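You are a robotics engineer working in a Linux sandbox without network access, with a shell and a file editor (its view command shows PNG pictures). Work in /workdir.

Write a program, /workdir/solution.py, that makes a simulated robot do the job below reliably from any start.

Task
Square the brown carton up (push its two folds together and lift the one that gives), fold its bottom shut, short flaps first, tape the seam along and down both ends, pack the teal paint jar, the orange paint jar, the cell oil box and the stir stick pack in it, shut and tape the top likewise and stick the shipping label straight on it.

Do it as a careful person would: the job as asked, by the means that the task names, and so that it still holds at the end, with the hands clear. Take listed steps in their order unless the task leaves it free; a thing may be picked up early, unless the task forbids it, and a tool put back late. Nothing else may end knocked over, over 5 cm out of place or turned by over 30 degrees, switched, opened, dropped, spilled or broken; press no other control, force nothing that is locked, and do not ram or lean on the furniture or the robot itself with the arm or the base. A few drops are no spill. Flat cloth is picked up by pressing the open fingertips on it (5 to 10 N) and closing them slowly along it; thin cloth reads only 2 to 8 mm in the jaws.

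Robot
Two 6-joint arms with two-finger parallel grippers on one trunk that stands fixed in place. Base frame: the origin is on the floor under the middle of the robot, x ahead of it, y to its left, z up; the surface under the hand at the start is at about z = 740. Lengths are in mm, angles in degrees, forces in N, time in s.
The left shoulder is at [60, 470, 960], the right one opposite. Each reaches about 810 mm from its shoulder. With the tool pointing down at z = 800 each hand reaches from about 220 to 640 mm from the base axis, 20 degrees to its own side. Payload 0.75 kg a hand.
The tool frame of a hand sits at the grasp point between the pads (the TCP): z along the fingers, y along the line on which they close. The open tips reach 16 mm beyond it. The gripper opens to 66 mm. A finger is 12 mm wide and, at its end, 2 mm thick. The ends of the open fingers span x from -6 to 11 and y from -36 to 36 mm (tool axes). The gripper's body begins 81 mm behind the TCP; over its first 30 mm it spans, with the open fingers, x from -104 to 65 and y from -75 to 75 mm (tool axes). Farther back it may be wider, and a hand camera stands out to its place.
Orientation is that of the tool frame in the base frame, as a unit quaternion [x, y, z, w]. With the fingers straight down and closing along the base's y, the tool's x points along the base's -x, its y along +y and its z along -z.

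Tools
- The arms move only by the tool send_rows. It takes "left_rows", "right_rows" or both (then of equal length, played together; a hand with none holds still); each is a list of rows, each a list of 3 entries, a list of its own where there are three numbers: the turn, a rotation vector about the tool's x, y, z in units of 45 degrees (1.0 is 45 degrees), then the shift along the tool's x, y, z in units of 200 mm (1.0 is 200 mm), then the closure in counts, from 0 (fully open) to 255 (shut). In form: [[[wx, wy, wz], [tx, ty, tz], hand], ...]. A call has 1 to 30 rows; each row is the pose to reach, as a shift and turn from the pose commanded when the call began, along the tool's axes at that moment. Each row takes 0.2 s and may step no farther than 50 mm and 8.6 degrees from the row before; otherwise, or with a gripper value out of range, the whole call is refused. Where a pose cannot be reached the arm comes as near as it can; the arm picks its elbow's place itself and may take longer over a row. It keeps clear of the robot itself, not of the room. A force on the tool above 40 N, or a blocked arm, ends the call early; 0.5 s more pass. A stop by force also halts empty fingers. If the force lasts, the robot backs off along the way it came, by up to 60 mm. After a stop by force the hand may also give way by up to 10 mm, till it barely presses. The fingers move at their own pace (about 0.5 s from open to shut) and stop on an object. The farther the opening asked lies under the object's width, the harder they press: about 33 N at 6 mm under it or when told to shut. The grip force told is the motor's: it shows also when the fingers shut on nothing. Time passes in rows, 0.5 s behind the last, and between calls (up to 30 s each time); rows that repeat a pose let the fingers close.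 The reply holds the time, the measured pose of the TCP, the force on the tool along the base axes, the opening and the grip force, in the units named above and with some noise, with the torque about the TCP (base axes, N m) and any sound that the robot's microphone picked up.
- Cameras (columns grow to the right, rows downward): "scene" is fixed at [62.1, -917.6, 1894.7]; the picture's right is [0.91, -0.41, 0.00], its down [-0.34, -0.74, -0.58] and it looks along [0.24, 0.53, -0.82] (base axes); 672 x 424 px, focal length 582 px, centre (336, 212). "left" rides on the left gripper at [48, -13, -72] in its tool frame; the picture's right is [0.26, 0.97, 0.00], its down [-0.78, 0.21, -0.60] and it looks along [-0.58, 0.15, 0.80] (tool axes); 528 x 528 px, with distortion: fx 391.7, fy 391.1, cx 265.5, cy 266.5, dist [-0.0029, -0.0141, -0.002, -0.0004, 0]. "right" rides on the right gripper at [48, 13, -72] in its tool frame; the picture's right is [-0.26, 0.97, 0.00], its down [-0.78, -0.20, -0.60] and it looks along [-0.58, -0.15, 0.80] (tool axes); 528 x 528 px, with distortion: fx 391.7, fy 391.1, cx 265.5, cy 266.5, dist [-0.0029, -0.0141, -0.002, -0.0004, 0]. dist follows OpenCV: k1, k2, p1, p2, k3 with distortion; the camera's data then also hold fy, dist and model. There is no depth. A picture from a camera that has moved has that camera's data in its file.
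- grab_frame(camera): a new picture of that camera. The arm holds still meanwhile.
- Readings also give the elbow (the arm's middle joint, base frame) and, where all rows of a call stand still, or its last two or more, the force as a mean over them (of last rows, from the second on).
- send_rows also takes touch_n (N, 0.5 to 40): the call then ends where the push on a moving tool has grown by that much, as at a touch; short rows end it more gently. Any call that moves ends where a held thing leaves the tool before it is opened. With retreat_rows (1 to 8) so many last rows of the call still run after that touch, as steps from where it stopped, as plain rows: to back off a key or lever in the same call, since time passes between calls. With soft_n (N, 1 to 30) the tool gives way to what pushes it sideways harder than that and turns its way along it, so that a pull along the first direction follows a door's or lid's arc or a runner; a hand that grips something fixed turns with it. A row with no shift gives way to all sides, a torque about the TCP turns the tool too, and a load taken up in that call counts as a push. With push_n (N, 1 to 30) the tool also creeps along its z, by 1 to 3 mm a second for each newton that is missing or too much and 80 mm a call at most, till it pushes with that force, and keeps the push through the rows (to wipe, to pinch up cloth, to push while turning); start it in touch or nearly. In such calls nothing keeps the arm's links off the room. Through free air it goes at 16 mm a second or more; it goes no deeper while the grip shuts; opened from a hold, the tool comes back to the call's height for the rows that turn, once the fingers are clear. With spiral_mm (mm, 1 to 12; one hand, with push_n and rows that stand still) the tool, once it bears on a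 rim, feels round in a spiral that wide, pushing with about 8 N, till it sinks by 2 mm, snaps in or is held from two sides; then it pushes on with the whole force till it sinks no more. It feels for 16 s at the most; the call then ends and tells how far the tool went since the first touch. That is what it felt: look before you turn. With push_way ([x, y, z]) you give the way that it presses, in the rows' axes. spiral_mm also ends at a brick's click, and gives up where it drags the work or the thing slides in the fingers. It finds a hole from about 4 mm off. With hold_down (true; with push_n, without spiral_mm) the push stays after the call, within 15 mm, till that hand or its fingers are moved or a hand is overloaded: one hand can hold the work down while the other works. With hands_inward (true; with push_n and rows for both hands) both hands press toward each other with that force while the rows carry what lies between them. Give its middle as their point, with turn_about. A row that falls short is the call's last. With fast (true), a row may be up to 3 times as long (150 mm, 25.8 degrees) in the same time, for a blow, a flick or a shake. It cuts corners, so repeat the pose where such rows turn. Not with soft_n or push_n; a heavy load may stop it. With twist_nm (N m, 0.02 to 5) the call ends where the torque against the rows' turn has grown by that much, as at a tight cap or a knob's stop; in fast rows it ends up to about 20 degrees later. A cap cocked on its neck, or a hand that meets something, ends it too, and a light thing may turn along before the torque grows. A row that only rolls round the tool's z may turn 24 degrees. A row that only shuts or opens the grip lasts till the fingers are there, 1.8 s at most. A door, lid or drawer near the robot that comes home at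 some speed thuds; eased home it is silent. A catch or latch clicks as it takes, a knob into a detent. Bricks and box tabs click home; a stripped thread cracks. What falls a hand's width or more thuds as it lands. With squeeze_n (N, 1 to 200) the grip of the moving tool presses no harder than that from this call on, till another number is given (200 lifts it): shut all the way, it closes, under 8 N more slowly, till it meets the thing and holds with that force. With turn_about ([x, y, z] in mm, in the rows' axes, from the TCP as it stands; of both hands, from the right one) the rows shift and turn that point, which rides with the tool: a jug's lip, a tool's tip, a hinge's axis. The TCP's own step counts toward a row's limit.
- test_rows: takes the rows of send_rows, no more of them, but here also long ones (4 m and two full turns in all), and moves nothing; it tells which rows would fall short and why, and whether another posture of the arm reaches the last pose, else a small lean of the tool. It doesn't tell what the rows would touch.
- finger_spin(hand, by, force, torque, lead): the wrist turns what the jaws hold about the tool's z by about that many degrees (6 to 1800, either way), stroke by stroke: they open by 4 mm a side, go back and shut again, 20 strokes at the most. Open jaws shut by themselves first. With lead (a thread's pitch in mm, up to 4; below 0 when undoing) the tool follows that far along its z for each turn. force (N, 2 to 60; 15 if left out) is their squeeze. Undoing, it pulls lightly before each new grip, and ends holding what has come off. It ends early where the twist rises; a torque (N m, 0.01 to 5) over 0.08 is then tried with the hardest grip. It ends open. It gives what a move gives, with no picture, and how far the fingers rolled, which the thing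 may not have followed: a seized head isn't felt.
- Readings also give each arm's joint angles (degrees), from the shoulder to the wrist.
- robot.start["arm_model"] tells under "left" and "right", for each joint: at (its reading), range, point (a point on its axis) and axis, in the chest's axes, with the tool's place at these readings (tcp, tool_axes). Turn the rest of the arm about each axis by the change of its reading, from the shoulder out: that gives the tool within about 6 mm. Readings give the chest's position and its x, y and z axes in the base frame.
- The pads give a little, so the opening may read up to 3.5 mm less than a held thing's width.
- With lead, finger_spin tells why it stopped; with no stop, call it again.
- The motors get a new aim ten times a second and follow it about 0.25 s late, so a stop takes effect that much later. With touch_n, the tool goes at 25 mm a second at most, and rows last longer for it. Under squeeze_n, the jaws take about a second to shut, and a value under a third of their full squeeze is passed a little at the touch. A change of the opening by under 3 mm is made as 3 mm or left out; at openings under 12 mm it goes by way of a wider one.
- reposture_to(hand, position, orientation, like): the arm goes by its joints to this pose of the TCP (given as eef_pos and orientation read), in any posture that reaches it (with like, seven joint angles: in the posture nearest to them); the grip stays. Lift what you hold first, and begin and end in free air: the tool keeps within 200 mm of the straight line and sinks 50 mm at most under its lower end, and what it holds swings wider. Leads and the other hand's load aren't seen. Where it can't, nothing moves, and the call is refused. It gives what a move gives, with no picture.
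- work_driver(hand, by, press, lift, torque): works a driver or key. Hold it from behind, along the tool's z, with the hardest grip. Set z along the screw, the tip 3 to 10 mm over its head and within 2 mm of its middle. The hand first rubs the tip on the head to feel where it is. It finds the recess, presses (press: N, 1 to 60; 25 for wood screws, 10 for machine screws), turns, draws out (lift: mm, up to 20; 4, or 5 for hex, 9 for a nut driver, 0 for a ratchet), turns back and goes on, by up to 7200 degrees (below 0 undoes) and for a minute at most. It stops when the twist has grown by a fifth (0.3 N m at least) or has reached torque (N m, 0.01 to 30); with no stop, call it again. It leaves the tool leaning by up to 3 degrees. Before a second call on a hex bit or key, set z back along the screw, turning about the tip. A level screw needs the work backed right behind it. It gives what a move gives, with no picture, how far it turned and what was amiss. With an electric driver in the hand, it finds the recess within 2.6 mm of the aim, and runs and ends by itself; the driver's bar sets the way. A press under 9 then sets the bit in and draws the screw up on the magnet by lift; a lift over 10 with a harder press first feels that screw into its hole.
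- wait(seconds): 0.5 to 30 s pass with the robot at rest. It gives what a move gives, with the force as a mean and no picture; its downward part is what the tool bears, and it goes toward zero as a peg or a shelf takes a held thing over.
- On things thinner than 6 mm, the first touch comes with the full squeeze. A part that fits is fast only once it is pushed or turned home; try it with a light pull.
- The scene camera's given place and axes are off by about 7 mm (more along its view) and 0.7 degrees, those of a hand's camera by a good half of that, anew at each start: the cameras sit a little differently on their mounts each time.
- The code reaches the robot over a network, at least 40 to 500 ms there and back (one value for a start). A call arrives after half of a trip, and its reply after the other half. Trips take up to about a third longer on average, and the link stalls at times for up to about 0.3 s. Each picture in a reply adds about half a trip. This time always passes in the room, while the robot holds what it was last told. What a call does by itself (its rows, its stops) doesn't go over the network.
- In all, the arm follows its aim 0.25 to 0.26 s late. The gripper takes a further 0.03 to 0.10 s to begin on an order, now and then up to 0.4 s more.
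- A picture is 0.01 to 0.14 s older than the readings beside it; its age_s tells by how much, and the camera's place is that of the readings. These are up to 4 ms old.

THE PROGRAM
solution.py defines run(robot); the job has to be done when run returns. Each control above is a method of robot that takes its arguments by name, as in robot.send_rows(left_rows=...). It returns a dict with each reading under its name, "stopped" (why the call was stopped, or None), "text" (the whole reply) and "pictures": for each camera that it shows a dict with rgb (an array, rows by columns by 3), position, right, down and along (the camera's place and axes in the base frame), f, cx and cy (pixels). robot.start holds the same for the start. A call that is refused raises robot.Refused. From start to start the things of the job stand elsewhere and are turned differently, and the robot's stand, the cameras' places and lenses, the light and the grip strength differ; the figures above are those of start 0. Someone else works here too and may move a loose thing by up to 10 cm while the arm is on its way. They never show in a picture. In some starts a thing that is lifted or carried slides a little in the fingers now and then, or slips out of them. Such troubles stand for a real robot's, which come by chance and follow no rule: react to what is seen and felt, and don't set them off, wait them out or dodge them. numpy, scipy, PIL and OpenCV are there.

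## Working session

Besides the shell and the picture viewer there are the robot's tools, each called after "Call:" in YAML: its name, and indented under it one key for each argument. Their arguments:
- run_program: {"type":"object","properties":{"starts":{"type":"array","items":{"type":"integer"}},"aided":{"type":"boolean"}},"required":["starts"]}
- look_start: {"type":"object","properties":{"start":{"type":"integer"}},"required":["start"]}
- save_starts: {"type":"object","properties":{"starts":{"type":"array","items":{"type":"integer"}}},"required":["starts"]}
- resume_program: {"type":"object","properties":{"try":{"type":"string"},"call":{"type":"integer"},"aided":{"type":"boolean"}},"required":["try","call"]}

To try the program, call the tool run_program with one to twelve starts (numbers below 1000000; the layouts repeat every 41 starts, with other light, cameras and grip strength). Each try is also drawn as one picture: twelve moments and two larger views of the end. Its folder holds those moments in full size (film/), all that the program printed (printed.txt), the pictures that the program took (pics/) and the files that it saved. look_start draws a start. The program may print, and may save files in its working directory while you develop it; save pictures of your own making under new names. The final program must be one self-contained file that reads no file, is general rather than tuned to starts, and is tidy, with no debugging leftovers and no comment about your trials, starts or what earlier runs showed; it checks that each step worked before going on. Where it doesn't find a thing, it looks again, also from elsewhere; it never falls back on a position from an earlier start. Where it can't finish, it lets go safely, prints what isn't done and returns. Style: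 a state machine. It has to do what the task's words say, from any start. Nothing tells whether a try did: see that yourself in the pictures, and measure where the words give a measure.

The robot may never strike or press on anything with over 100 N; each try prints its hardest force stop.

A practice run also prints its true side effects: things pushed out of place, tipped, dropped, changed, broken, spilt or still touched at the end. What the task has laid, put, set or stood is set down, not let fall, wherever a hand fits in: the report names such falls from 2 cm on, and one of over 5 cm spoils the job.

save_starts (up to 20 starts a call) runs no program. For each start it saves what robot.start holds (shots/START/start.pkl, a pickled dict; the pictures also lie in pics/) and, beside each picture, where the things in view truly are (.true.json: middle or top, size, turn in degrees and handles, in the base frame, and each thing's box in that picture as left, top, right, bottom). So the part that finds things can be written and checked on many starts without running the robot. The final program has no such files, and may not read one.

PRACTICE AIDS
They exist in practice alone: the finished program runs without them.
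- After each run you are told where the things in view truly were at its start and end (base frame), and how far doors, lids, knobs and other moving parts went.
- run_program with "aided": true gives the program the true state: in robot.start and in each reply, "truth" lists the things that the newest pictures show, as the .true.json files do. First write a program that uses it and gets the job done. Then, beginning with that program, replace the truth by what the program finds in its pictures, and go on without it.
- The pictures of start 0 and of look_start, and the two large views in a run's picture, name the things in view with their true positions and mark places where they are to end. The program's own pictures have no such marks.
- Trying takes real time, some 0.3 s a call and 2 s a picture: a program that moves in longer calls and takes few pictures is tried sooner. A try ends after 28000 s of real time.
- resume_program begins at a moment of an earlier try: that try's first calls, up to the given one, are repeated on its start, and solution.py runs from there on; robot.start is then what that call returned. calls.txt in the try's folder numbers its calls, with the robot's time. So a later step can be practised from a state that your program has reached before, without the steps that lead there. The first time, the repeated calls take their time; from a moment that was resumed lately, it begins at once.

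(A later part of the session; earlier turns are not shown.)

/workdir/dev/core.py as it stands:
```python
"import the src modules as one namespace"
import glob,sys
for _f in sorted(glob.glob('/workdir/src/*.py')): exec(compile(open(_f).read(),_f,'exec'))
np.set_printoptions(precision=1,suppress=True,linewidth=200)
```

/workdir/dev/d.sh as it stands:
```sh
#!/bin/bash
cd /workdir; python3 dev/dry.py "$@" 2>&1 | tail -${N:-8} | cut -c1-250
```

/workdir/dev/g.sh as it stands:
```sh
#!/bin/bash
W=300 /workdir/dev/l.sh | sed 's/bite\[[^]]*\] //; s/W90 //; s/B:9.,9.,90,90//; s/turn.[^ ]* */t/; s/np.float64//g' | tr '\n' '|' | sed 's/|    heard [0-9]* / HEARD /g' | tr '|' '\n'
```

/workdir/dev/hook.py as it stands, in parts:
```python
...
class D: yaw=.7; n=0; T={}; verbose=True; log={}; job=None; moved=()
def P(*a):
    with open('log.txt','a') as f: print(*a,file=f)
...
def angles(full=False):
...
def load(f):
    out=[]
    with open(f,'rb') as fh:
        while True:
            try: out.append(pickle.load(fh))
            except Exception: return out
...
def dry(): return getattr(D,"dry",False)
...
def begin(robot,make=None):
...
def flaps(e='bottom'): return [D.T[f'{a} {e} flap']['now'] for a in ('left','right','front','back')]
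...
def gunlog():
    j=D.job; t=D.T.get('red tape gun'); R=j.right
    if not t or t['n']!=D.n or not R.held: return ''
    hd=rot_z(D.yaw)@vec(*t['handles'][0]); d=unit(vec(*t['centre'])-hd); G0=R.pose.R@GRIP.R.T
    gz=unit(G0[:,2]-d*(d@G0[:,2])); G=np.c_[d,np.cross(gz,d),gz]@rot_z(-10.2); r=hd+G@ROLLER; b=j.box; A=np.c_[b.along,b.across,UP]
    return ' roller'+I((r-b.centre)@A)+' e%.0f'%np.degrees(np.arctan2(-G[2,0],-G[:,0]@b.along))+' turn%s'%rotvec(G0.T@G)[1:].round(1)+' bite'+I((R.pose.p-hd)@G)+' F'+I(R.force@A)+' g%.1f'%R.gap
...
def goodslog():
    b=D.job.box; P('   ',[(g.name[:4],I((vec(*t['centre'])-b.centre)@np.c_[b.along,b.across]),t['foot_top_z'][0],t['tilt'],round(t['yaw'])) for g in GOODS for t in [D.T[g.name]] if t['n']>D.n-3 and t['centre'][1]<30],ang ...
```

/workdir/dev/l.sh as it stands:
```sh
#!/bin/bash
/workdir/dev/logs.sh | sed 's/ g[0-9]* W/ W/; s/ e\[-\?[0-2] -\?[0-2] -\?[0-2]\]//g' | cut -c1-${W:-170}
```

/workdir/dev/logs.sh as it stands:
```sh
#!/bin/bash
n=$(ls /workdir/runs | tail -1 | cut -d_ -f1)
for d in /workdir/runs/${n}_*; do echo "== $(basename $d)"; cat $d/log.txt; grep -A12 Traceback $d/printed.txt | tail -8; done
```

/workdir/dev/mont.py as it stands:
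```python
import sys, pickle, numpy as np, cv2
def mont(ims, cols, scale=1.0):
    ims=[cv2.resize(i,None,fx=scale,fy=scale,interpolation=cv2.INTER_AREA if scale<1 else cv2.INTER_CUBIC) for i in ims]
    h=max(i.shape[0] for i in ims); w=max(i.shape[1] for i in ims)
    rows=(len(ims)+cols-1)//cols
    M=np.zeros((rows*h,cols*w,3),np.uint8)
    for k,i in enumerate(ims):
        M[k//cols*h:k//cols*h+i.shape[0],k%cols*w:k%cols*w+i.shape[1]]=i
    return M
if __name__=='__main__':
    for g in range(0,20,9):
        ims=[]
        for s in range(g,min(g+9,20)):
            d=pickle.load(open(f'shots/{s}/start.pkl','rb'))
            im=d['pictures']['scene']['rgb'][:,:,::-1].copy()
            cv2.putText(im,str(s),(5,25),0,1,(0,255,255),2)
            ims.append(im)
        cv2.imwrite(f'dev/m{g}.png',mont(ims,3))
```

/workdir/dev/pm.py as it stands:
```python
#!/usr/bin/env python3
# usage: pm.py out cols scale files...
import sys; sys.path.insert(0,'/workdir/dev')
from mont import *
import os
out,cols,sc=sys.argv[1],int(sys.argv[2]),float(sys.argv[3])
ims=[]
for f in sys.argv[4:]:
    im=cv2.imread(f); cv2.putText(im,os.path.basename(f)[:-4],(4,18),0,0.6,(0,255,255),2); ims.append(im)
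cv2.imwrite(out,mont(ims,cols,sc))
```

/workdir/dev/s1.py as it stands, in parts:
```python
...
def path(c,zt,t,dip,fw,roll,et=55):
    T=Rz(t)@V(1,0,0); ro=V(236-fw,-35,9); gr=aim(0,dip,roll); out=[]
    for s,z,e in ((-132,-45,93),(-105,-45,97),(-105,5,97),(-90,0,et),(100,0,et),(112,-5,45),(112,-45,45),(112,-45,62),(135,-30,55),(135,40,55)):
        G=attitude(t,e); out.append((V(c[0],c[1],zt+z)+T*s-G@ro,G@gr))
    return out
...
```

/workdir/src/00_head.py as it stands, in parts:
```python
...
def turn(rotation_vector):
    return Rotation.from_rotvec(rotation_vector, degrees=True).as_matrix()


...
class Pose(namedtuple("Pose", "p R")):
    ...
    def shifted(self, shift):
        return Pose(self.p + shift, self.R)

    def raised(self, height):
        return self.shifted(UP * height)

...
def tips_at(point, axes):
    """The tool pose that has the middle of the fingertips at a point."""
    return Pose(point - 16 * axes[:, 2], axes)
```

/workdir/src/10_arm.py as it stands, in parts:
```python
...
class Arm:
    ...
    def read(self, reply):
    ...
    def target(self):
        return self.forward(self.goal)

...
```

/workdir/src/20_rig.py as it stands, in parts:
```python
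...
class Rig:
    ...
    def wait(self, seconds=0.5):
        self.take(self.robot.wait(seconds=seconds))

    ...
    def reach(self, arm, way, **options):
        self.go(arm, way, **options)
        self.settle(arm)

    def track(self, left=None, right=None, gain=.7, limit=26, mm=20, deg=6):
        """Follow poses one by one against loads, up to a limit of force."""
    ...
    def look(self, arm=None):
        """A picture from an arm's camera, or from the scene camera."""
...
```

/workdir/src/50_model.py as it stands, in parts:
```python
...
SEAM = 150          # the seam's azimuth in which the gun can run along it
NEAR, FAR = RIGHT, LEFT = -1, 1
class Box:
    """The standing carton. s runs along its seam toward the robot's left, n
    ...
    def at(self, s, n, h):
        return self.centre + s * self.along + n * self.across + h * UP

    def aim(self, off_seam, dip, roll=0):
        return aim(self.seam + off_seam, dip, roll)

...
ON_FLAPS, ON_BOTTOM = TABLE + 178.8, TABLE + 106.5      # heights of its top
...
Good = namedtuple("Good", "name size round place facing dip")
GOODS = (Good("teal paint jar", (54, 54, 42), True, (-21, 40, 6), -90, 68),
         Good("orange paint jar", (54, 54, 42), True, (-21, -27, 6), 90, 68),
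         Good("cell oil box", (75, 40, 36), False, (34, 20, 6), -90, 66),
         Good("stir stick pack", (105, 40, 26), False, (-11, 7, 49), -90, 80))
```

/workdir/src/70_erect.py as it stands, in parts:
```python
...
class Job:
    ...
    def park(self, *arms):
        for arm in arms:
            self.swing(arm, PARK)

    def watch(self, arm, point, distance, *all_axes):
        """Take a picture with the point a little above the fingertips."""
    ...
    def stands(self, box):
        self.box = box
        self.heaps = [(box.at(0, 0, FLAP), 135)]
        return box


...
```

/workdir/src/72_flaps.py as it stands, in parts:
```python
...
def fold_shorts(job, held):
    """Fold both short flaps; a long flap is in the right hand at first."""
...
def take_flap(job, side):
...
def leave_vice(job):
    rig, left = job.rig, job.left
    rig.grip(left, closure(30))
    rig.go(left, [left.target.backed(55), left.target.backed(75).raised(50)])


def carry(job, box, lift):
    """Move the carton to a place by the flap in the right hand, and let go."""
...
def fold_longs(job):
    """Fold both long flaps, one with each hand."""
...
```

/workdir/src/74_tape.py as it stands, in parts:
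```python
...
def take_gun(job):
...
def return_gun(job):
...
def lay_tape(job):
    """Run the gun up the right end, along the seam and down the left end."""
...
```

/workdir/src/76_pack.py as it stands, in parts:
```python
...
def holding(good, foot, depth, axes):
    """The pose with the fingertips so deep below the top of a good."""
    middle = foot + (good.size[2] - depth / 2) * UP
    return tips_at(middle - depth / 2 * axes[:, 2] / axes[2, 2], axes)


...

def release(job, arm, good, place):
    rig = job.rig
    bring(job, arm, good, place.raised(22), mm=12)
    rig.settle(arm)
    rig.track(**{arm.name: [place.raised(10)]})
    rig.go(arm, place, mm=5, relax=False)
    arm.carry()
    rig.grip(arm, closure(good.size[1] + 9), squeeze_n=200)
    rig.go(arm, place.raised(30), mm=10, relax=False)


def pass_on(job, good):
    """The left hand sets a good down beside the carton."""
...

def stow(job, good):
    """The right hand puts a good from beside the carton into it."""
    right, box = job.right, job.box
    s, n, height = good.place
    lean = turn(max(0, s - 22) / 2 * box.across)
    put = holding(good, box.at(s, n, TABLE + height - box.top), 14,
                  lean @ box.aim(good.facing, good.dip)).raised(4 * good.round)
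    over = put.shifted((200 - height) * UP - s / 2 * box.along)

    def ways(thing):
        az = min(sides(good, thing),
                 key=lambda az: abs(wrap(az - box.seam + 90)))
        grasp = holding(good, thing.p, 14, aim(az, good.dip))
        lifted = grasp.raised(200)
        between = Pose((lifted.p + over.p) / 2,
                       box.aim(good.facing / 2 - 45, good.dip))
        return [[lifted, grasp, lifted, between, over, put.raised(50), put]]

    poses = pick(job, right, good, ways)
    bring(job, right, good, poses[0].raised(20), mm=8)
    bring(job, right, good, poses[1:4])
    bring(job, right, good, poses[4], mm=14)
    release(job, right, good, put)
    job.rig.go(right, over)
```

Call:
resume_program:
  try: "095_start7"
  call: 473
  aided: true

```text
start 7: the program ran to its end; ended at 1103 s after 76 calls; force stops 1, the hardest at 40 N; side effects: kit box back top is still touched; kit box front top is still touched; picture: runs/096_start7/film.png
truly, at the start (base frame, mm): brown carton middle [393.0, -88.0, 742.0], turned -87.0 degrees; teal paint jar middle [440.0, 258.0, 769.0], turned -91.0 degrees; brown carton inside top [349.0, -90.0, 818.0], turned -87.0 degrees; orange paint jar middle [438.0, 158.0, 769.0], turned -91.0 degrees; cell oil box middle [341.0, 275.0, 766.0], turned -91.0 degrees; stir stick pack middle [339.0, 172.0, 761.0], turned -91.0 degrees; shipping label middle [576.0, 122.0, 815.0], turned -91.0 degrees; order board middle [384.0, 209.0, 744.0], turned -91.0 degrees; brown carton left bottom flap middle [307.0, -62.0, 748.0], turned to 0.0 degrees (shut 90.0, open 0.0); brown carton front bottom flap middle [305.0, -92.0, 742.0], turned to 0.0 degrees (shut 90.0, open 0.0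); brown carton left wall middle [392.0, -58.0, 748.0], turned to 2.0 degrees (shut 90.0, open 0.0); brown carton back bottom flap middle [312.0, -242.0, 751.0], turned to 0.0 degrees (shut 90.0, open 0.0); brown carton back wall middle [401.0, -238.0, 751.0], turned to 178.0 degrees (shut 90.0, open 0.0); brown carton left top flap middle [477.0, -53.0, 748.0], turned to 0.0 degrees (shut 90.0, open 0.0); brown carton front top flap middle [482.0, -83.0, 742.0], turned to 0.0 degrees (shut 90.0, open 0.0); brown carton right bottom flap middle [318.0, -272.0, 744.0], turned to -0.0 degrees (shut 90.0, open 0.0)
truly, at the end (base frame, mm): brown carton middle [454.0, -57.0, 792.0], turned -40.0 degrees; cell oil box middle [391.0, -74.0, 765.0], turned -40.0 degrees; stir stick pack middle [418.0, -116.0, 800.0], turned 50.0 degrees; shipping label middle [576.0, 122.0, 815.0], turned -91.0 degrees; brown carton back top flap middle [356.0, -173.0, 881.0], turned to 3.5 degrees (shut 90.0, open 0.0); brown carton front top flap middle [451.0, -61.0, 881.0], turned to 7.3 degrees (shut 90.0, open 0.0); brown carton back wall middle [355.0, -175.0, 792.0], turned to 89.6 degrees (shut 90.0, open 0.0); brown carton left top flap middle [350.0, -71.0, 849.0], turned to 75.0 degrees (shut 90.0, open 0.0); brown carton right top flap middle [458.0, -159.0, 841.0], turned to 87.5 degrees (shut 90.0, open 0.0); brown carton left wall middle [322.0, -48.0, 792.0], turned to 90.4 degrees (shut 90.0, open 0.0); brown carton front bottom flap middle [429.0, -86.0, 742.0], turned to 90.0 degrees (shut 90.0, open 0.0); brown carton right wall middle [487.0, -184.0, 792.0], turned to 90.4 degrees (shut 90.0, open 0.0); brown carton right bottom flap middle [458.0, -159.0, 745.0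], turned to 89.7 degrees (shut 90.0, open 0.0); label feeder middle [602.0, 121.0, 777.0], turned -91.0 degrees; order board middle [384.0, 209.0, 744.0], turned -91.0 degrees; rumpled yellow t-shirt middle [607.0, 283.0, 776.0], its own corners (two of the hem, then the upper outer ends) [[607.0, 363.0, 742.0], [618.0, 290.0, 742.0], [515.0, 236.0, 741.0], [690.0, 338.0, 741.0]], the middle of its top edge [594.0, 201.0, 745.0], 19% lying open
truly, parts that move: brown carton left bottom flap turns from 90 (shut) to 0 (open) degrees: 0 at the start, 0 to 90 on the way, 89.7 at the end; brown carton front bottom flap turns from 90 (shut) to 0 (open) degrees: 0 at the start, 0 to 90.3 on the way, 90 at the end; brown carton left wall turns from 90 (shut) to 0 (open) degrees: 2 at the start, 2 to 90.4 on the way, 90.4 at the end; brown carton back bottom flap turns from 90 (shut) to 0 (open) degrees: 0 at the start, 0 to 90.3 on the way, 90 at the end; brown carton back wall turns from 90 (shut) to 0 (open) degrees: 178 at the start, 89.6 to 178 on the way, 89.6 at the end; brown carton left top flap turns from 90 (shut) to 0 (open) degrees: 0 at the start, 0 to 136.7 on the way, 75 at the end; brown carton front top flap turns from 90 (shut) to 0 (open) degrees: 0 at the start, -1.7 to 11.7 on the way, 7.3 at the end; brown carton right bottom flap turns from 90 (shut) to 0 (open) degrees: -0 at the start, -0 to 90 on the way, 89.7 at the end
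```

```bash
cd /workdir && W=250 dev/l.sh; d=$(ls -d runs/* | tail -1); python3 dev/pm.py /tmp/m.png 3 0.7 $d/L*.png
```

```text
== 096_start7
resumed from /workdir/runs/095_start7/states.bin 473 dist 0.5
shorts 525 [75.0, 87.5, -0.4, -0.4] W90 B:89,-,-,90 T:75,87,0,0 in[356 -226 748 -81]
    [('teal', '[-24 51]', 743.0, 6, -84), ('oran', '[-20 -25]', 743.0, 5, 93), ('cell', '[33 29]', 747.0, 0, -82), ('stir', '[-17 15]', 786.0, 5, 8)] W90 B:89,-,-,90 T:75,87,0,0 in[356 -226 748 -81]
carried 537 [75.0, 87.5, -0.4, 0.6] W90 B:89,-,-,90 T:75,87,0,0 in[380 -127 748 -30]
    [('teal', '[-32 43]', 743.0, 6, -33), ('oran', '[-27 -32]', 743.0, 5, 146), ('cell', '[25 23]', 747.0, 0, -31), ('stir', '[-24 8]', 786.0, 5, 60)] W90 B:89,-,-,90 T:75,87,0,0 in[380 -127 748 -30]
    STOPPED 547 stopped in row 7 (right hand): the force on the tool passed its limit at 40 N (the readings are from
FAILED 549 Stopped('stopped in row 7 (right hand): the force on the tool passed its limit at 40 N (the readings are from after the stop); the commanded pose is now the measured one') [('exp.py', 8), ('72_flaps.py', 138), ('20_rig.py', 93), ('20_rig.p
```

View /tmp/m.png

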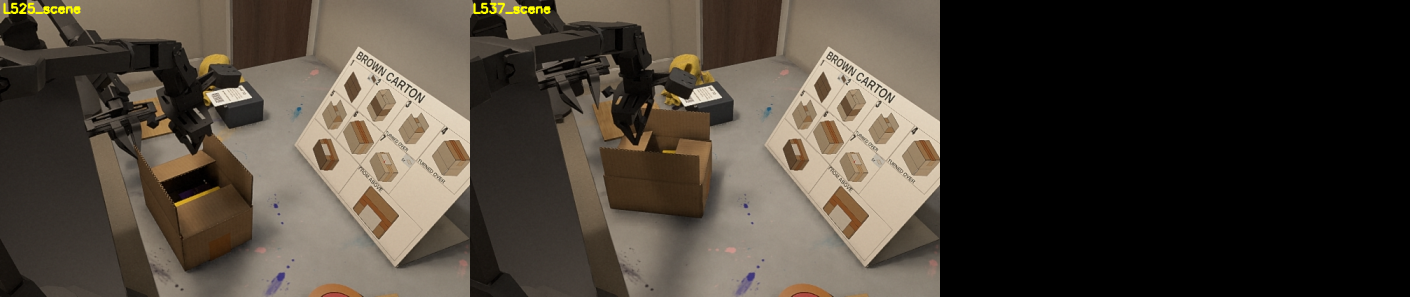

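```bash
cd /workdir && python3 - <<'EOF'
s=open('src/76_pack.py').read()
s=s.replace('''def release(job, arm, good, place):
    rig = job.rig
''','''def release(job, arm, good, place, slide=0):
    rig = job.rig
''').replace('''    rig.go(arm, place, mm=5, relax=False)
''','''    rig.go(arm, place.shifted(slide), mm=5, relax=False)
''').replace("rig.go(arm, place.raised(30), mm=10, relax=False)","rig.go(arm, arm.target.raised(30), mm=10, relax=False)")
s=s.replace('''    lean = turn(max(0, s - 22) / 2 * box.across)
    put = holding(good, box.at(s, n, TABLE + height - box.top), 14,
                  lean @ box.aim(good.facing, good.dip)).raised(4 * good.round)
''','''    aside = max(0, s / 4)       # to pass the jars on the way down
    put = holding(good, box.at(s + aside, n, TABLE + height - box.top), 14,
                  turn(aside * box.across) @ box.aim(good.facing, good.dip))
''').replace("release(job, right, good, put)","release(job, right, good, put, -aside * box.along)")
open('src/76_pack.py','w').write(s)
s=open('src/50_model.py').read()
s=s.replace("(-21, 40, 6)","(-22, 41, 10)").replace("(-21, -27, 6)","(-22, -29, 10)").replace("(34, 20, 6), -90, 66","(28, 22, 7), -90, 67").replace("(-11, 7, 49)","(-9, 7, 49)")
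open('src/50_model.py','w').write(s)
EOF
cat > dev/exp.py <<'EOF'
from hook import *
def run(robot):
    j=begin(robot); rig=j.rig; L,R=rig.arms; D.verbose=False; D.inside=True; D.top=True
    def note(s): rig.look(); P(s,D.n,flaps('top'),angles())
    def lookbox():
        j.watch(R,j.box.at(0,0,-60),290,*[aim(a,54,180) for a in (30,50)]); t=D.T['inside']; P('age',D.n-t['n'])
        if not dry(): j.stands(Box(t['top'][0],t['top'][1]-3,t['yaw']+180,ON_BOTTOM))
    box=j.stands(Box(354,-225,95,ON_BOTTOM)); j.park(R)
    for g in GOODS:
        pass_on(j,g); stow(j,g); lookbox()
    goodslog()
    take_flap(j,FAR); fold_shorts(j,FAR); note('shorts')
    take_flap(j,NEAR); leave_vice(j); carry(j,Box(*j.spot[:2],SEAM,ON_BOTTOM),0); note('carried'); lookbox()
    if min(flaps('top')[:2])<82 and not dry(): return
    fold_longs(j); note('longs'); lookbox(); take_gun(j); note('gun'); lay_tape(j); note('taped'); return_gun(j); j.park(L); note('done'); rig.wait()
EOF
dev/d.sh 090_start7 308
```

```text
dry end 614
```

Call:
resume_program:
  try: "090_start7"
  call: 308
  aided: true

```text
start 7: the program ran to its end; ended at 1084 s after 228 calls; force stops 0; side effects: none; picture: runs/097_start7/film.png
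truly, at the start (base frame, mm): brown carton middle [393.0, -88.0, 742.0], turned -87.0 degrees; teal paint jar middle [440.0, 258.0, 769.0], turned -91.0 degrees; brown carton inside top [349.0, -90.0, 818.0], turned -87.0 degrees; orange paint jar middle [438.0, 158.0, 769.0], turned -91.0 degrees; cell oil box middle [341.0, 275.0, 766.0], turned -91.0 degrees; stir stick pack middle [339.0, 172.0, 761.0], turned -91.0 degrees; shipping label middle [576.0, 122.0, 815.0], turned -91.0 degrees; order board middle [384.0, 209.0, 744.0], turned -91.0 degrees; brown carton left bottom flap middle [307.0, -62.0, 748.0], turned to 0.0 degrees (shut 90.0, open 0.0); brown carton front bottom flap middle [305.0, -92.0, 742.0], turned to 0.0 degrees (shut 90.0, open 0.0); brown carton left wall middle [392.0, -58.0, 748.0], turned to 2.0 degrees (shut 90.0, open 0.0); brown carton back bottom flap middle [312.0, -242.0, 751.0], turned to 0.0 degrees (shut 90.0, open 0.0); brown carton back wall middle [401.0, -238.0, 751.0], turned to 178.0 degrees (shut 90.0, open 0.0); brown carton left top flap middle [477.0, -53.0, 748.0], turned to 0.0 degrees (shut 90.0, open 0.0); brown carton front top flap middle [482.0, -83.0, 742.0], turned to 0.0 degrees (shut 90.0, open 0.0); brown carton right bottom flap middle [318.0, -272.0, 744.0], turned to -0.0 degrees (shut 90.0, open 0.0)
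truly, at the end (base frame, mm): brown carton middle [410.0, -62.0, 792.0], turned -31.0 degrees; teal paint jar middle [411.0, -99.0, 767.0], turned -29.0 degrees; brown carton inside top [371.0, -128.0, 748.0], turned -31.0 degrees; orange paint jar middle [373.0, -164.0, 767.0], turned 144.0 degrees; cell oil box middle [354.0, -90.0, 765.0], turned -30.0 degrees; stir stick pack middle [380.0, -121.0, 799.0], turned 63.0 degrees; shipping label middle [576.0, 122.0, 815.0], turned -91.0 degrees; brown carton back top flap middle [332.0, -194.0, 881.0], turned to -0.1 degrees (shut 90.0, open 0.0); brown carton left top flap middle [312.0, -93.0, 838.0], turned to 91.0 degrees (shut 90.0, open 0.0); brown carton right top flap middle [433.0, -164.0, 853.0], turned to 68.2 degrees (shut 90.0, open 0.0); brown carton front top flap middle [410.0, -62.0, 881.0], turned to -0.1 degrees (shut 90.0, open 0.0); brown carton left wall middle [279.0, -73.0, 792.0], turned to 90.0 degrees (shut 90.0, open 0.0); brown carton back wall middle [332.0, -194.0, 792.0], turned to 90.0 degrees (shut 90.0, open 0.0); brown carton right wall middle [463.0, -182.0, 792.0], turned to 90.0 degrees (shut 90.0, open 0.0); brown carton back bottom flap middle [351.0, -161.0, 742.0], turned to 90.0 degrees (shut 90.0, open 0.0); brown carton left bottom flap middle [312.0, -93.0, 745.0], turned to 89.7 degrees (shut 90.0, open 0.0)
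truly, parts that move: brown carton left bottom flap turns from 90 (shut) to 0 (open) degrees: 0 at the start, 0 to 90.4 on the way, 89.7 at the end; brown carton front bottom flap turns from 90 (shut) to 0 (open) degrees: 0 at the start, 0 to 90.3 on the way, 90 at the end; brown carton left wall turns from 90 (shut) to 0 (open) degrees: 2 at the start, 2 to 90 on the way, 90 at the end; brown carton back bottom flap turns from 90 (shut) to 0 (open) degrees: 0 at the start, 0 to 90.3 on the way, 90 at the end; brown carton back wall turns from 90 (shut) to 0 (open) degrees: 178 at the start, 90 to 178 on the way, 90 at the end; brown carton left top flap turns from 90 (shut) to 0 (open) degrees: 0 at the start, 0 to 168.7 on the way, 91 at the end; brown carton front top flap turns from 90 (shut) to 0 (open) degrees: 0 at the start, -1.1 to 1 on the way, -0.1 at the end; brown carton right bottom flap turns from 90 (shut) to 0 (open) degrees: -0 at the start, -0 to 90 on the way, 89.7 at the end
```

```bash
cd /workdir && W=200 dev/l.sh | grep -v "^age 0\|{'name"; d=$(ls -d runs/* | tail -1); python3 dev/pm.py /tmp/m.png 3 0.7 $(ls $d/L*scene.png | tail -3)
```

```text
== 097_start7
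resumed from /workdir/runs/090_start7/states.bin 308 dist 0.9
age 20
    [('teal', '[-25 42]', 743.0, 9, -83), ('oran', '[-17 -34]', 743.0, 7, 89), ('cell', '[37 22]', 747.0, 0, -84), ('stir', '[-8 6]', 785.0, 7, 6)] W90 B:-,90,90,90 T:0,0,0,-1
shorts 522 [91.1, 68.3, -0.1, -0.6] W90 B:89,-,90,90 T:91,68,0,0
carried 533 [91.0, 68.2, -0.1, -0.1] W90 B:89,-,-,90 T:91,68,0,0 in[373 -123 748 -30]
```

View /tmp/m.png

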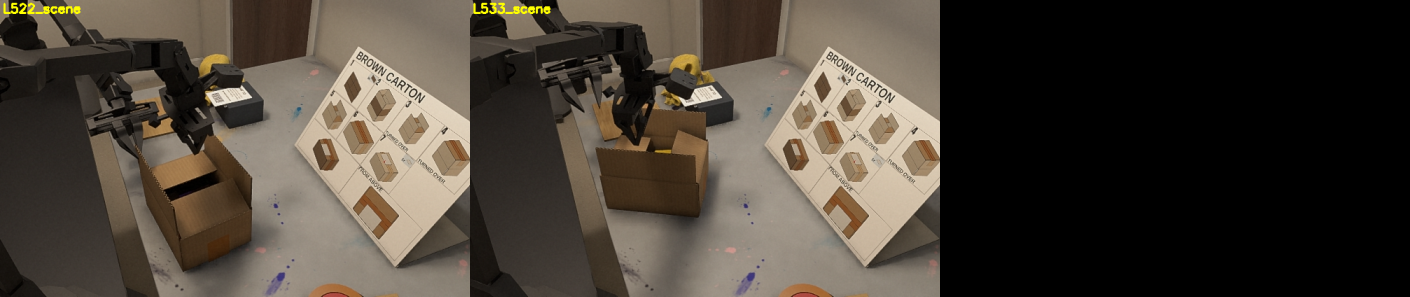

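```bash
cd /workdir && python3 - <<'EOF'
s=open('src/76_pack.py').read()
s=s.replace("def release(job, arm, good, place, slide=0):","def release(job, arm, good, place):").replace("place.shifted(slide), mm=5","place, mm=5").replace("arm.target.raised(30), mm=10","place.raised(30), mm=10")
s=s.replace('''    aside = max(0, s / 4)       # to pass the jars on the way down
    put = holding(good, box.at(s + aside, n, TABLE + height - box.top), 14,
                  turn(aside * box.across) @ box.aim(good.facing, good.dip))
''','''    lean = turn(max(0, s / 4) * box.across)
    put = holding(good, box.at(s, n, TABLE + height - box.top), 14,
                  lean @ box.aim(good.facing, good.dip))
''').replace("release(job, right, good, put, -aside * box.along)\n","release(job, right, good, put)\n    if s > 0:\n        close_up(job, n)\n")
s=s.replace('''def stow(job, good):''','''def close_up(job, n):
    """Push the box that lies beside the jars up to them."""
    rig, right, box = job.rig, job.right, job.box
    axes = turn(23 * box.across) @ box.aim(-90, 66)
    poses = [tips_at(box.at(s, n, TABLE + height - box.top), axes)
             for s, height in ((62, 60), (78, 52), (78, 37), (66, 37), (56, 37))]
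    right.grip = SHUT
    rig.reach(right, poses[:2], mm=10, deg=4)
    rig.track(right=poses[2:], gain=.5)
    rig.go(right, poses[3:0:-2], mm=10, relax=False)


def stow(job, good):''')
open('src/76_pack.py','w').write(s)
s=open('src/50_model.py').read()
s=s.replace("(-22, 41, 10)","(-17, 41, 10)").replace("(-22, -29, 10)","(-17, -25, 10)").replace("(28, 22, 7), -90, 67","(43, 22, 7), -90, 67").replace("(-9, 7, 49)","(-8, 7, 49)")
open('src/50_model.py','w').write(s)
s=open('dev/exp.py').read()
s=s.replace("""    box=j.stands(Box(354,-225,95,ON_BOTTOM)); j.park(R)
    for g in GOODS:
        pass_on(j,g); stow(j,g); lookbox()
""","""    for g in GOODS[2:]:
        if g is GOODS[3]: pass_on(j,g)
        j.goods={g:list(j.goods.values())[-1]}
        stow(j,g); lookbox()
""")
open('dev/exp.py','w').write(s)
EOF
ls runs/097_start7/L*.png | sed 's/.*L//; s/.png//' | tr '\n' ' '; dev/d.sh 097_start7 413
```

```text
312_left 316_left 332_right 336_right 351_right 353_left 357_left 374_right 377_right 393_right 395_left 398_left 414_right 417_right 432_right 434_left 437_left 453_right 456_right 472_right 522_scene 533_scene 536_right dry end 626
```

```bash
cd /workdir && sed -n '411,415p' runs/097_start7/calls.txt | cut -c1-80; dev/d.sh 097_start7 412
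```

```text
411 837.7 s send_rows
412 842.2 s send_rows
413 848.3 s send_rows
414 848.5 s grab_frame
415 852.3 s send_rows
dry end 625
```

Call:
resume_program:
  try: "097_start7"
  call: 412
  aided: true

```text
start 7: the program ran to its end; ended at 1271 s after 219 calls; force stops 0; side effects: none; picture: runs/098_start7/film.png
truly, at the start (base frame, mm): brown carton middle [393.0, -88.0, 742.0], turned -87.0 degrees; teal paint jar middle [440.0, 258.0, 769.0], turned -91.0 degrees; brown carton inside top [349.0, -90.0, 818.0], turned -87.0 degrees; orange paint jar middle [438.0, 158.0, 769.0], turned -91.0 degrees; cell oil box middle [341.0, 275.0, 766.0], turned -91.0 degrees; stir stick pack middle [339.0, 172.0, 761.0], turned -91.0 degrees; shipping label middle [576.0, 122.0, 815.0], turned -91.0 degrees; order board middle [384.0, 209.0, 744.0], turned -91.0 degrees; brown carton left bottom flap middle [307.0, -62.0, 748.0], turned to 0.0 degrees (shut 90.0, open 0.0); brown carton front bottom flap middle [305.0, -92.0, 742.0], turned to 0.0 degrees (shut 90.0, open 0.0); brown carton left wall middle [392.0, -58.0, 748.0], turned to 2.0 degrees (shut 90.0, open 0.0); brown carton back bottom flap middle [312.0, -242.0, 751.0], turned to 0.0 degrees (shut 90.0, open 0.0); brown carton back wall middle [401.0, -238.0, 751.0], turned to 178.0 degrees (shut 90.0, open 0.0); brown carton left top flap middle [477.0, -53.0, 748.0], turned to 0.0 degrees (shut 90.0, open 0.0); brown carton front top flap middle [482.0, -83.0, 742.0], turned to 0.0 degrees (shut 90.0, open 0.0); brown carton right bottom flap middle [318.0, -272.0, 744.0], turned to -0.0 degrees (shut 90.0, open 0.0)
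truly, at the end (base frame, mm): brown carton middle [415.0, -55.0, 792.0], turned -34.0 degrees; brown carton inside top [372.0, -119.0, 748.0], turned -34.0 degrees; stir stick pack middle [381.0, -117.0, 800.0], turned 57.0 degrees; shipping label middle [576.0, 122.0, 815.0], turned -91.0 degrees; red tape gun middle [455.0, -571.0, 777.0], turned -2.0 degrees; tape gun board middle [452.0, -590.0, 744.0], turned -104.0 degrees; brown carton back wall middle [328.0, -182.0, 792.0], turned to 90.0 degrees (shut 90.0, open 0.0); brown carton right wall middle [460.0, -179.0, 792.0], turned to 90.0 degrees (shut 90.0, open 0.0); brown carton right top flap middle [428.0, -157.0, 837.0], turned to 92.8 degrees (shut 90.0, open 0.0); brown carton back top flap middle [350.0, -151.0, 843.0], turned to 90.4 degrees (shut 90.0, open 0.0)
truly, parts that move: brown carton left bottom flap turns from 90 (shut) to 0 (open) degrees: 0 at the start, 0 to 90.1 on the way, 89.7 at the end; brown carton front bottom flap turns from 90 (shut) to 0 (open) degrees: 0 at the start, 0 to 90.3 on the way, 90 at the end; brown carton left wall turns from 90 (shut) to 0 (open) degrees: 2 at the start, 2 to 90 on the way, 90 at the end; brown carton back bottom flap turns from 90 (shut) to 0 (open) degrees: 0 at the start, 0 to 90.3 on the way, 90 at the end; brown carton back wall turns from 90 (shut) to 0 (open) degrees: 178 at the start, 90 to 178 on the way, 90 at the end; brown carton left top flap turns from 90 (shut) to 0 (open) degrees: 0 at the start, -4 to 168.9 on the way, 92.8 at the end; brown carton front top flap turns from 90 (shut) to 0 (open) degrees: 0 at the start, -1.8 to 90.5 on the way, 90.5 at the end; brown carton right bottom flap turns from 90 (shut) to 0 (open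) degrees: -0 at the start, -0 to 89.9 on the way, 89.7 at the end
```

```bash
cd /workdir && W=200 dev/l.sh | grep -v "^age 0\|{'name"; d=$(ls -d runs/* | tail -1); python3 dev/pm.py /tmp/m.png 3 0.7 $(ls $d/L*scene.png | tail -3)
```

```text
== 098_start7
resumed from /workdir/runs/097_start7/states.bin 412 dist 1.0
age 21
    [('teal', '[-21 41]', 743.0, 7, -92), ('oran', '[-17 -33]', 743.0, 6, 88), ('cell', '[26 29]', 747.0, 0, -76), ('stir', '[-5 6]', 785.0, 7, 5)] W90 B:-,89,90,90 T:-1,0,-1,0
shorts 533 [92.9, 91.6, -0.2, -0.3] W90 B:89,-,90,90 T:92,91,0,0
carried 545 [92.8, 91.5, -0.2, -0.4] W90 B:89,-,-,90 T:92,91,0,0 in[371 -122 748 -30]
longs 563 [92.8, 91.6, 45.7, 45.8] W90 B:-,-,90,90 T:92,91,45,45 in[374 -116 748 -34]
gun 576 [92.8, 91.6, 45.7, 45.8] W90 B:89,-,90,90 T:92,91,45,45 in[374 -116 748 -34]
    heard 588 rip
    heard 589 rip
    heard 590 snap, rip
    heard 591 rip
    heard 592 rip
    heard 596 rip
    heard 597 rip
    heard 598 rip
    heard 604 rip
    heard 605 rip
    heard 606 rip
    heard 607 rip
    heard 608 rip
    heard 613 rip
    heard 615 rip
    heard 616 snap, rip
    heard 620 snap
taped 623 [92.8, 92.8, 90.5, 90.4] W90 B:89,-,90,90 T:92,92,90,90 in[373 -114 748 -33]
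done 630 [92.8, 92.8, 90.5, 90.4] W90 T:-,92,-,90 in[373 -114 748 -33]
```

View /tmp/m.png

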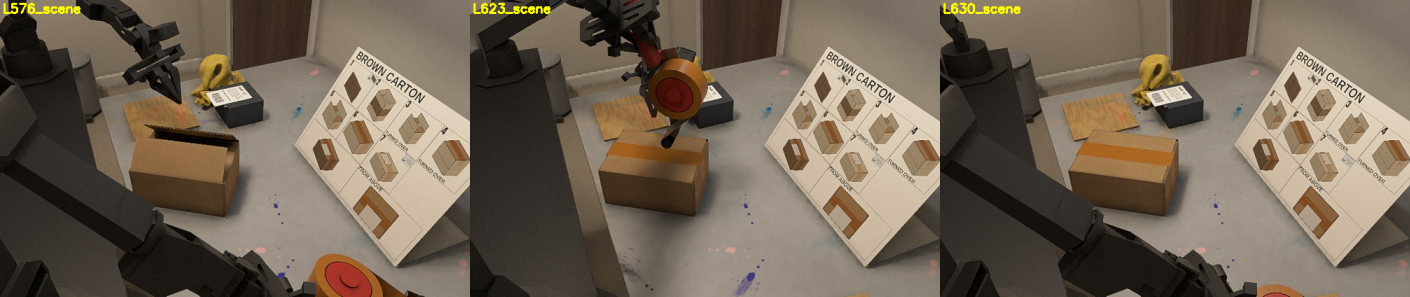

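```bash
cd /workdir && cat > dev/exp.py <<'EOF'
from hook import *
def run(robot):
    j=begin(robot); rig=j.rig; L,R=rig.arms; D.verbose=False; D.inside=True; D.top=True
    box=j.box; L.grip=R.grip=OPEN
    j.watch(R,box.at(-108,0,-40),230,*[box.aim(az,dip,0) for az in (0,-20,-40) for dip in (60,70)]); j.park(R)
    j.watch(L,box.at(108,0,-40),230,*[box.aim(az,dip,0) for az in (180,160,140) for dip in (60,70)])
    lab=vec(576,129,815)
    j.watch(L,lab,200,*[aim(az,dip,0) for az in (0,-20) for dip in (90,80,70)])
    j.watch(L,lab-vec(20,0,10),170,*[aim(az,dip,0) for az in (-45,-30) for dip in (40,45)])
    P({k:v for k,v in D.T['shipping label'].items()},D.T['label feeder'])
    j.park(L)
EOF
dev/d.sh 098_start7 631
```

```text
dry end 643
```

Call:
resume_program:
  try: "098_start7"
  call: 631
  aided: true

```text
start 7: the program ran to its end; ended at 1304 s after 12 calls; force stops 0; side effects: none; picture: runs/099_start7/film.png
truly, at the start (base frame, mm): brown carton middle [393.0, -88.0, 742.0], turned -87.0 degrees; teal paint jar middle [440.0, 258.0, 769.0], turned -91.0 degrees; brown carton inside top [349.0, -90.0, 818.0], turned -87.0 degrees; orange paint jar middle [438.0, 158.0, 769.0], turned -91.0 degrees; cell oil box middle [341.0, 275.0, 766.0], turned -91.0 degrees; stir stick pack middle [339.0, 172.0, 761.0], turned -91.0 degrees; shipping label middle [576.0, 122.0, 815.0], turned -91.0 degrees; order board middle [384.0, 209.0, 744.0], turned -91.0 degrees; brown carton left bottom flap middle [307.0, -62.0, 748.0], turned to 0.0 degrees (shut 90.0, open 0.0); brown carton front bottom flap middle [305.0, -92.0, 742.0], turned to 0.0 degrees (shut 90.0, open 0.0); brown carton left wall middle [392.0, -58.0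, 748.0], turned to 2.0 degrees (shut 90.0, open 0.0); brown carton back bottom flap middle [312.0, -242.0, 751.0], turned to 0.0 degrees (shut 90.0, open 0.0); brown carton back wall middle [401.0, -238.0, 751.0], turned to 178.0 degrees (shut 90.0, open 0.0); brown carton left top flap middle [477.0, -53.0, 748.0], turned to 0.0 degrees (shut 90.0, open 0.0); brown carton front top flap middle [482.0, -83.0, 742.0], turned to 0.0 degrees (shut 90.0, open 0.0); brown carton right bottom flap middle [318.0, -272.0, 744.0], turned to -0.0 degrees (shut 90.0, open 0.0)
truly, at the end (base frame, mm): shipping label middle [576.0, 122.0, 815.0], turned -91.0 degrees; red tape gun middle [455.0, -571.0, 777.0], turned -2.0 degrees; tape gun board middle [452.0, -590.0, 744.0], turned -104.0 degrees; brown carton back top flap middle [350.0, -151.0, 843.0], turned to 90.4 degrees (shut 90.0, open 0.0); brown carton right top flap middle [428.0, -157.0, 837.0], turned to 92.8 degrees (shut 90.0, open 0.0); brown carton back wall middle [328.0, -182.0, 792.0], turned to 90.0 degrees (shut 90.0, open 0.0)
truly, parts that move: brown carton left bottom flap turns from 90 (shut) to 0 (open) degrees: 0 at the start, 0 to 90.2 on the way, 89.7 at the end; brown carton front bottom flap turns from 90 (shut) to 0 (open) degrees: 0 at the start, 0 to 90.3 on the way, 90 at the end; brown carton left wall turns from 90 (shut) to 0 (open) degrees: 2 at the start, 2 to 90 on the way, 90 at the end; brown carton back bottom flap turns from 90 (shut) to 0 (open) degrees: 0 at the start, 0 to 90.3 on the way, 90 at the end; brown carton back wall turns from 90 (shut) to 0 (open) degrees: 178 at the start, 90 to 178 on the way, 90 at the end; brown carton left top flap turns from 90 (shut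) to 0 (open) degrees: 0 at the start, -4 to 168.9 on the way, 92.8 at the end; brown carton front top flap turns from 90 (shut) to 0 (open) degrees: 0 at the start, -1.8 to 90.5 on the way, 90.5 at the end; brown carton right bottom flap turns from 90 (shut) to 0 (open) degrees: -0 at the start, -0 to 90 on the way, 89.7 at the end
```

```bash
cd /workdir && W=700 dev/l.sh | sed 's/np.float64//g'; d=$(ls -d runs/* | tail -1); python3 dev/pm.py /tmp/m.png 4 0.7 $d/L*.png; python3 -c "
import cv2,numpy as np
a=cv2.imread('/tmp/m.png'); b=cv2.imread('runs/093_start7/L349_right.png')[::-1,::-1][30:330,50:420]; c=cv2.imread('shots/7/pics/000_scene.png')[190:350,460:620]
b=cv2.resize(b,None,fx=1.3,fy=1.3,interpolation=cv2.INTER_CUBIC); c=cv2.resize(c,(390,390),interpolation=cv2.INTER_CUBIC)
r=np.zeros((390,a.shape[1],3),np.uint8); r[:,:b.shape[1]]=b; r[:,500:890]=c; cv2.imwrite('/tmp/m.png',np.vstack([a,r]))"
```

```text
== 099_start7
resumed from /workdir/runs/098_start7/states.bin 631 dist 0.4
{'name': 'shipping label', 'centre': [(574.4665388225202), (129.0278875796775), (815.0)], 'size': [76.0, 114.0, 0.0], 'yaw': -90.3, 'tilt': 0, 'foot_top_z': [814.0, 816.0], 'fixed': 1, 'n': 642} {'name': 'label feeder', 'centre': [(600.4768154345272), (128.3456042317335), (777.0)], 'size': [120.0, 118.0, 75.0], 'yaw': -90.3, 'tilt': 0, 'foot_top_z': [740.0, 815.0], 'fixed': 1, 'n': 642}
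```

View /tmp/m.png

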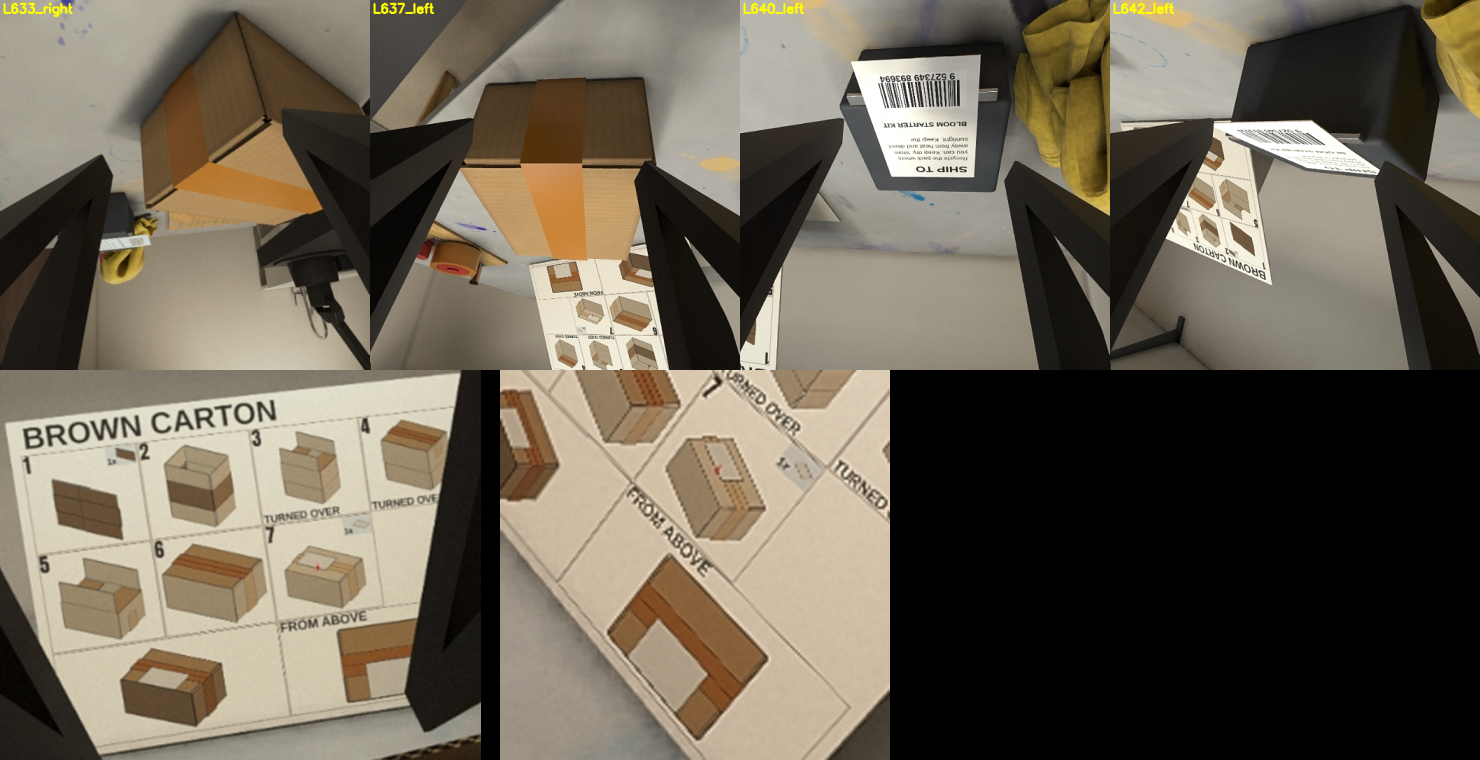

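```bash
cd /workdir; for r in 077 089 090; do grep -h snap runs/${r}_start7/log.txt | tr '\n' ' '; echo; done; python3 - <<'EOF'
import sys; sys.path.insert(0,'dev')
from hook import *
for n,k,v in load('runs/098_start7/states.bin'):
    if 586<=n<=593 or 613<=n<=620:
        j,_,T,r=pickle.loads(v); D.job,D.n,D.T=j,n,T; print(n,gunlog(),r.get('heard'))
a=cv2.imread('runs/099_start7/L633_right.png')[60:300,180:420][::-1,::-1]; b=cv2.imread('runs/099_start7/L637_left.png')[60:300,160:400][::-1,::-1]
cv2.imwrite('/tmp/m.png',cv2.resize(np.clip(np.hstack([a,b])*1.7,0,255).astype(np.uint8),None,fx=2,fy=2,interpolation=cv2.INTER_CUBIC))
EOF
```

```text
    heard 251 snap 

    heard 269 snap 
586  roller[-137 -5 -62] e92 turn[-0.8  0.8] bite[37 3 -7] F[-7 8 -3] g21.8 None
587  roller[-134 -5 -68] e93 turn[-1.5  0.7] bite[38 2 -7] F[1 -1 -1] g21.8 None
588  roller[-119 -4 -66] e93 turn[-0.9  1. ] bite[37 3 -7] F[-9 11 -4] g21.8 rip
589  roller[-118 -4 -68] e91 turn[-1.8  7. ] bite[36 4 -6] F[0 -6 -6] g23.2 rip
590  roller[-119 -4 -50] e91 turn[-1.5  7.5] bite[36 4 -7] F[-7 1 -11] g23.2 snap, rip
591  roller[-118 -4 -30] e92 turn[-1.3  7.2] bite[37 4 -6] F[-8 1 -10] g23.2 rip
592  roller[-119 -7 -13] e92 turn[-1.6  7.4] bite[36 4 -7] F[-7 1 -10] g23.2 rip
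593  roller[-119 -8 -11] e93 turn[-1.6  1.6] bite[35 3 -8] F[-7 10 -3] g21.8 None
613  roller[123 -8 -21] e44 turn[-2.7 -6.6] bite[35 1 -8] F[-1 -4 -4] g23.8 rip
614  roller[125 -11 -38] e43 turn[-3.2 -7.2] bite[35 2 -8] F[7 2 0] g24.0 None
615  roller[123 -14 -55] e43 turn[-3.7 -6.8] bite[35 1 -8] F[6 0 0] g24.0 rip
616  roller[123 -14 -76] e43 turn[-3.7 -6.5] bite[35 1 -8] F[8 0 0] g24.0 snap, rip
617  roller[129 -12 -72] e52 turn[-3.4 -6.7] bite[35 2 -9] F[14 8 -3] g24.0 None
618  roller[141 -9 -69] e62 turn[-3.1 -7. ] bite[35 2 -8] F[14 6 0] g23.8 None
619  roller[149 -5 -64] e71 turn[-3.2 -7.1] bite[34 2 -9] F[15 6 5] g23.8 None
```

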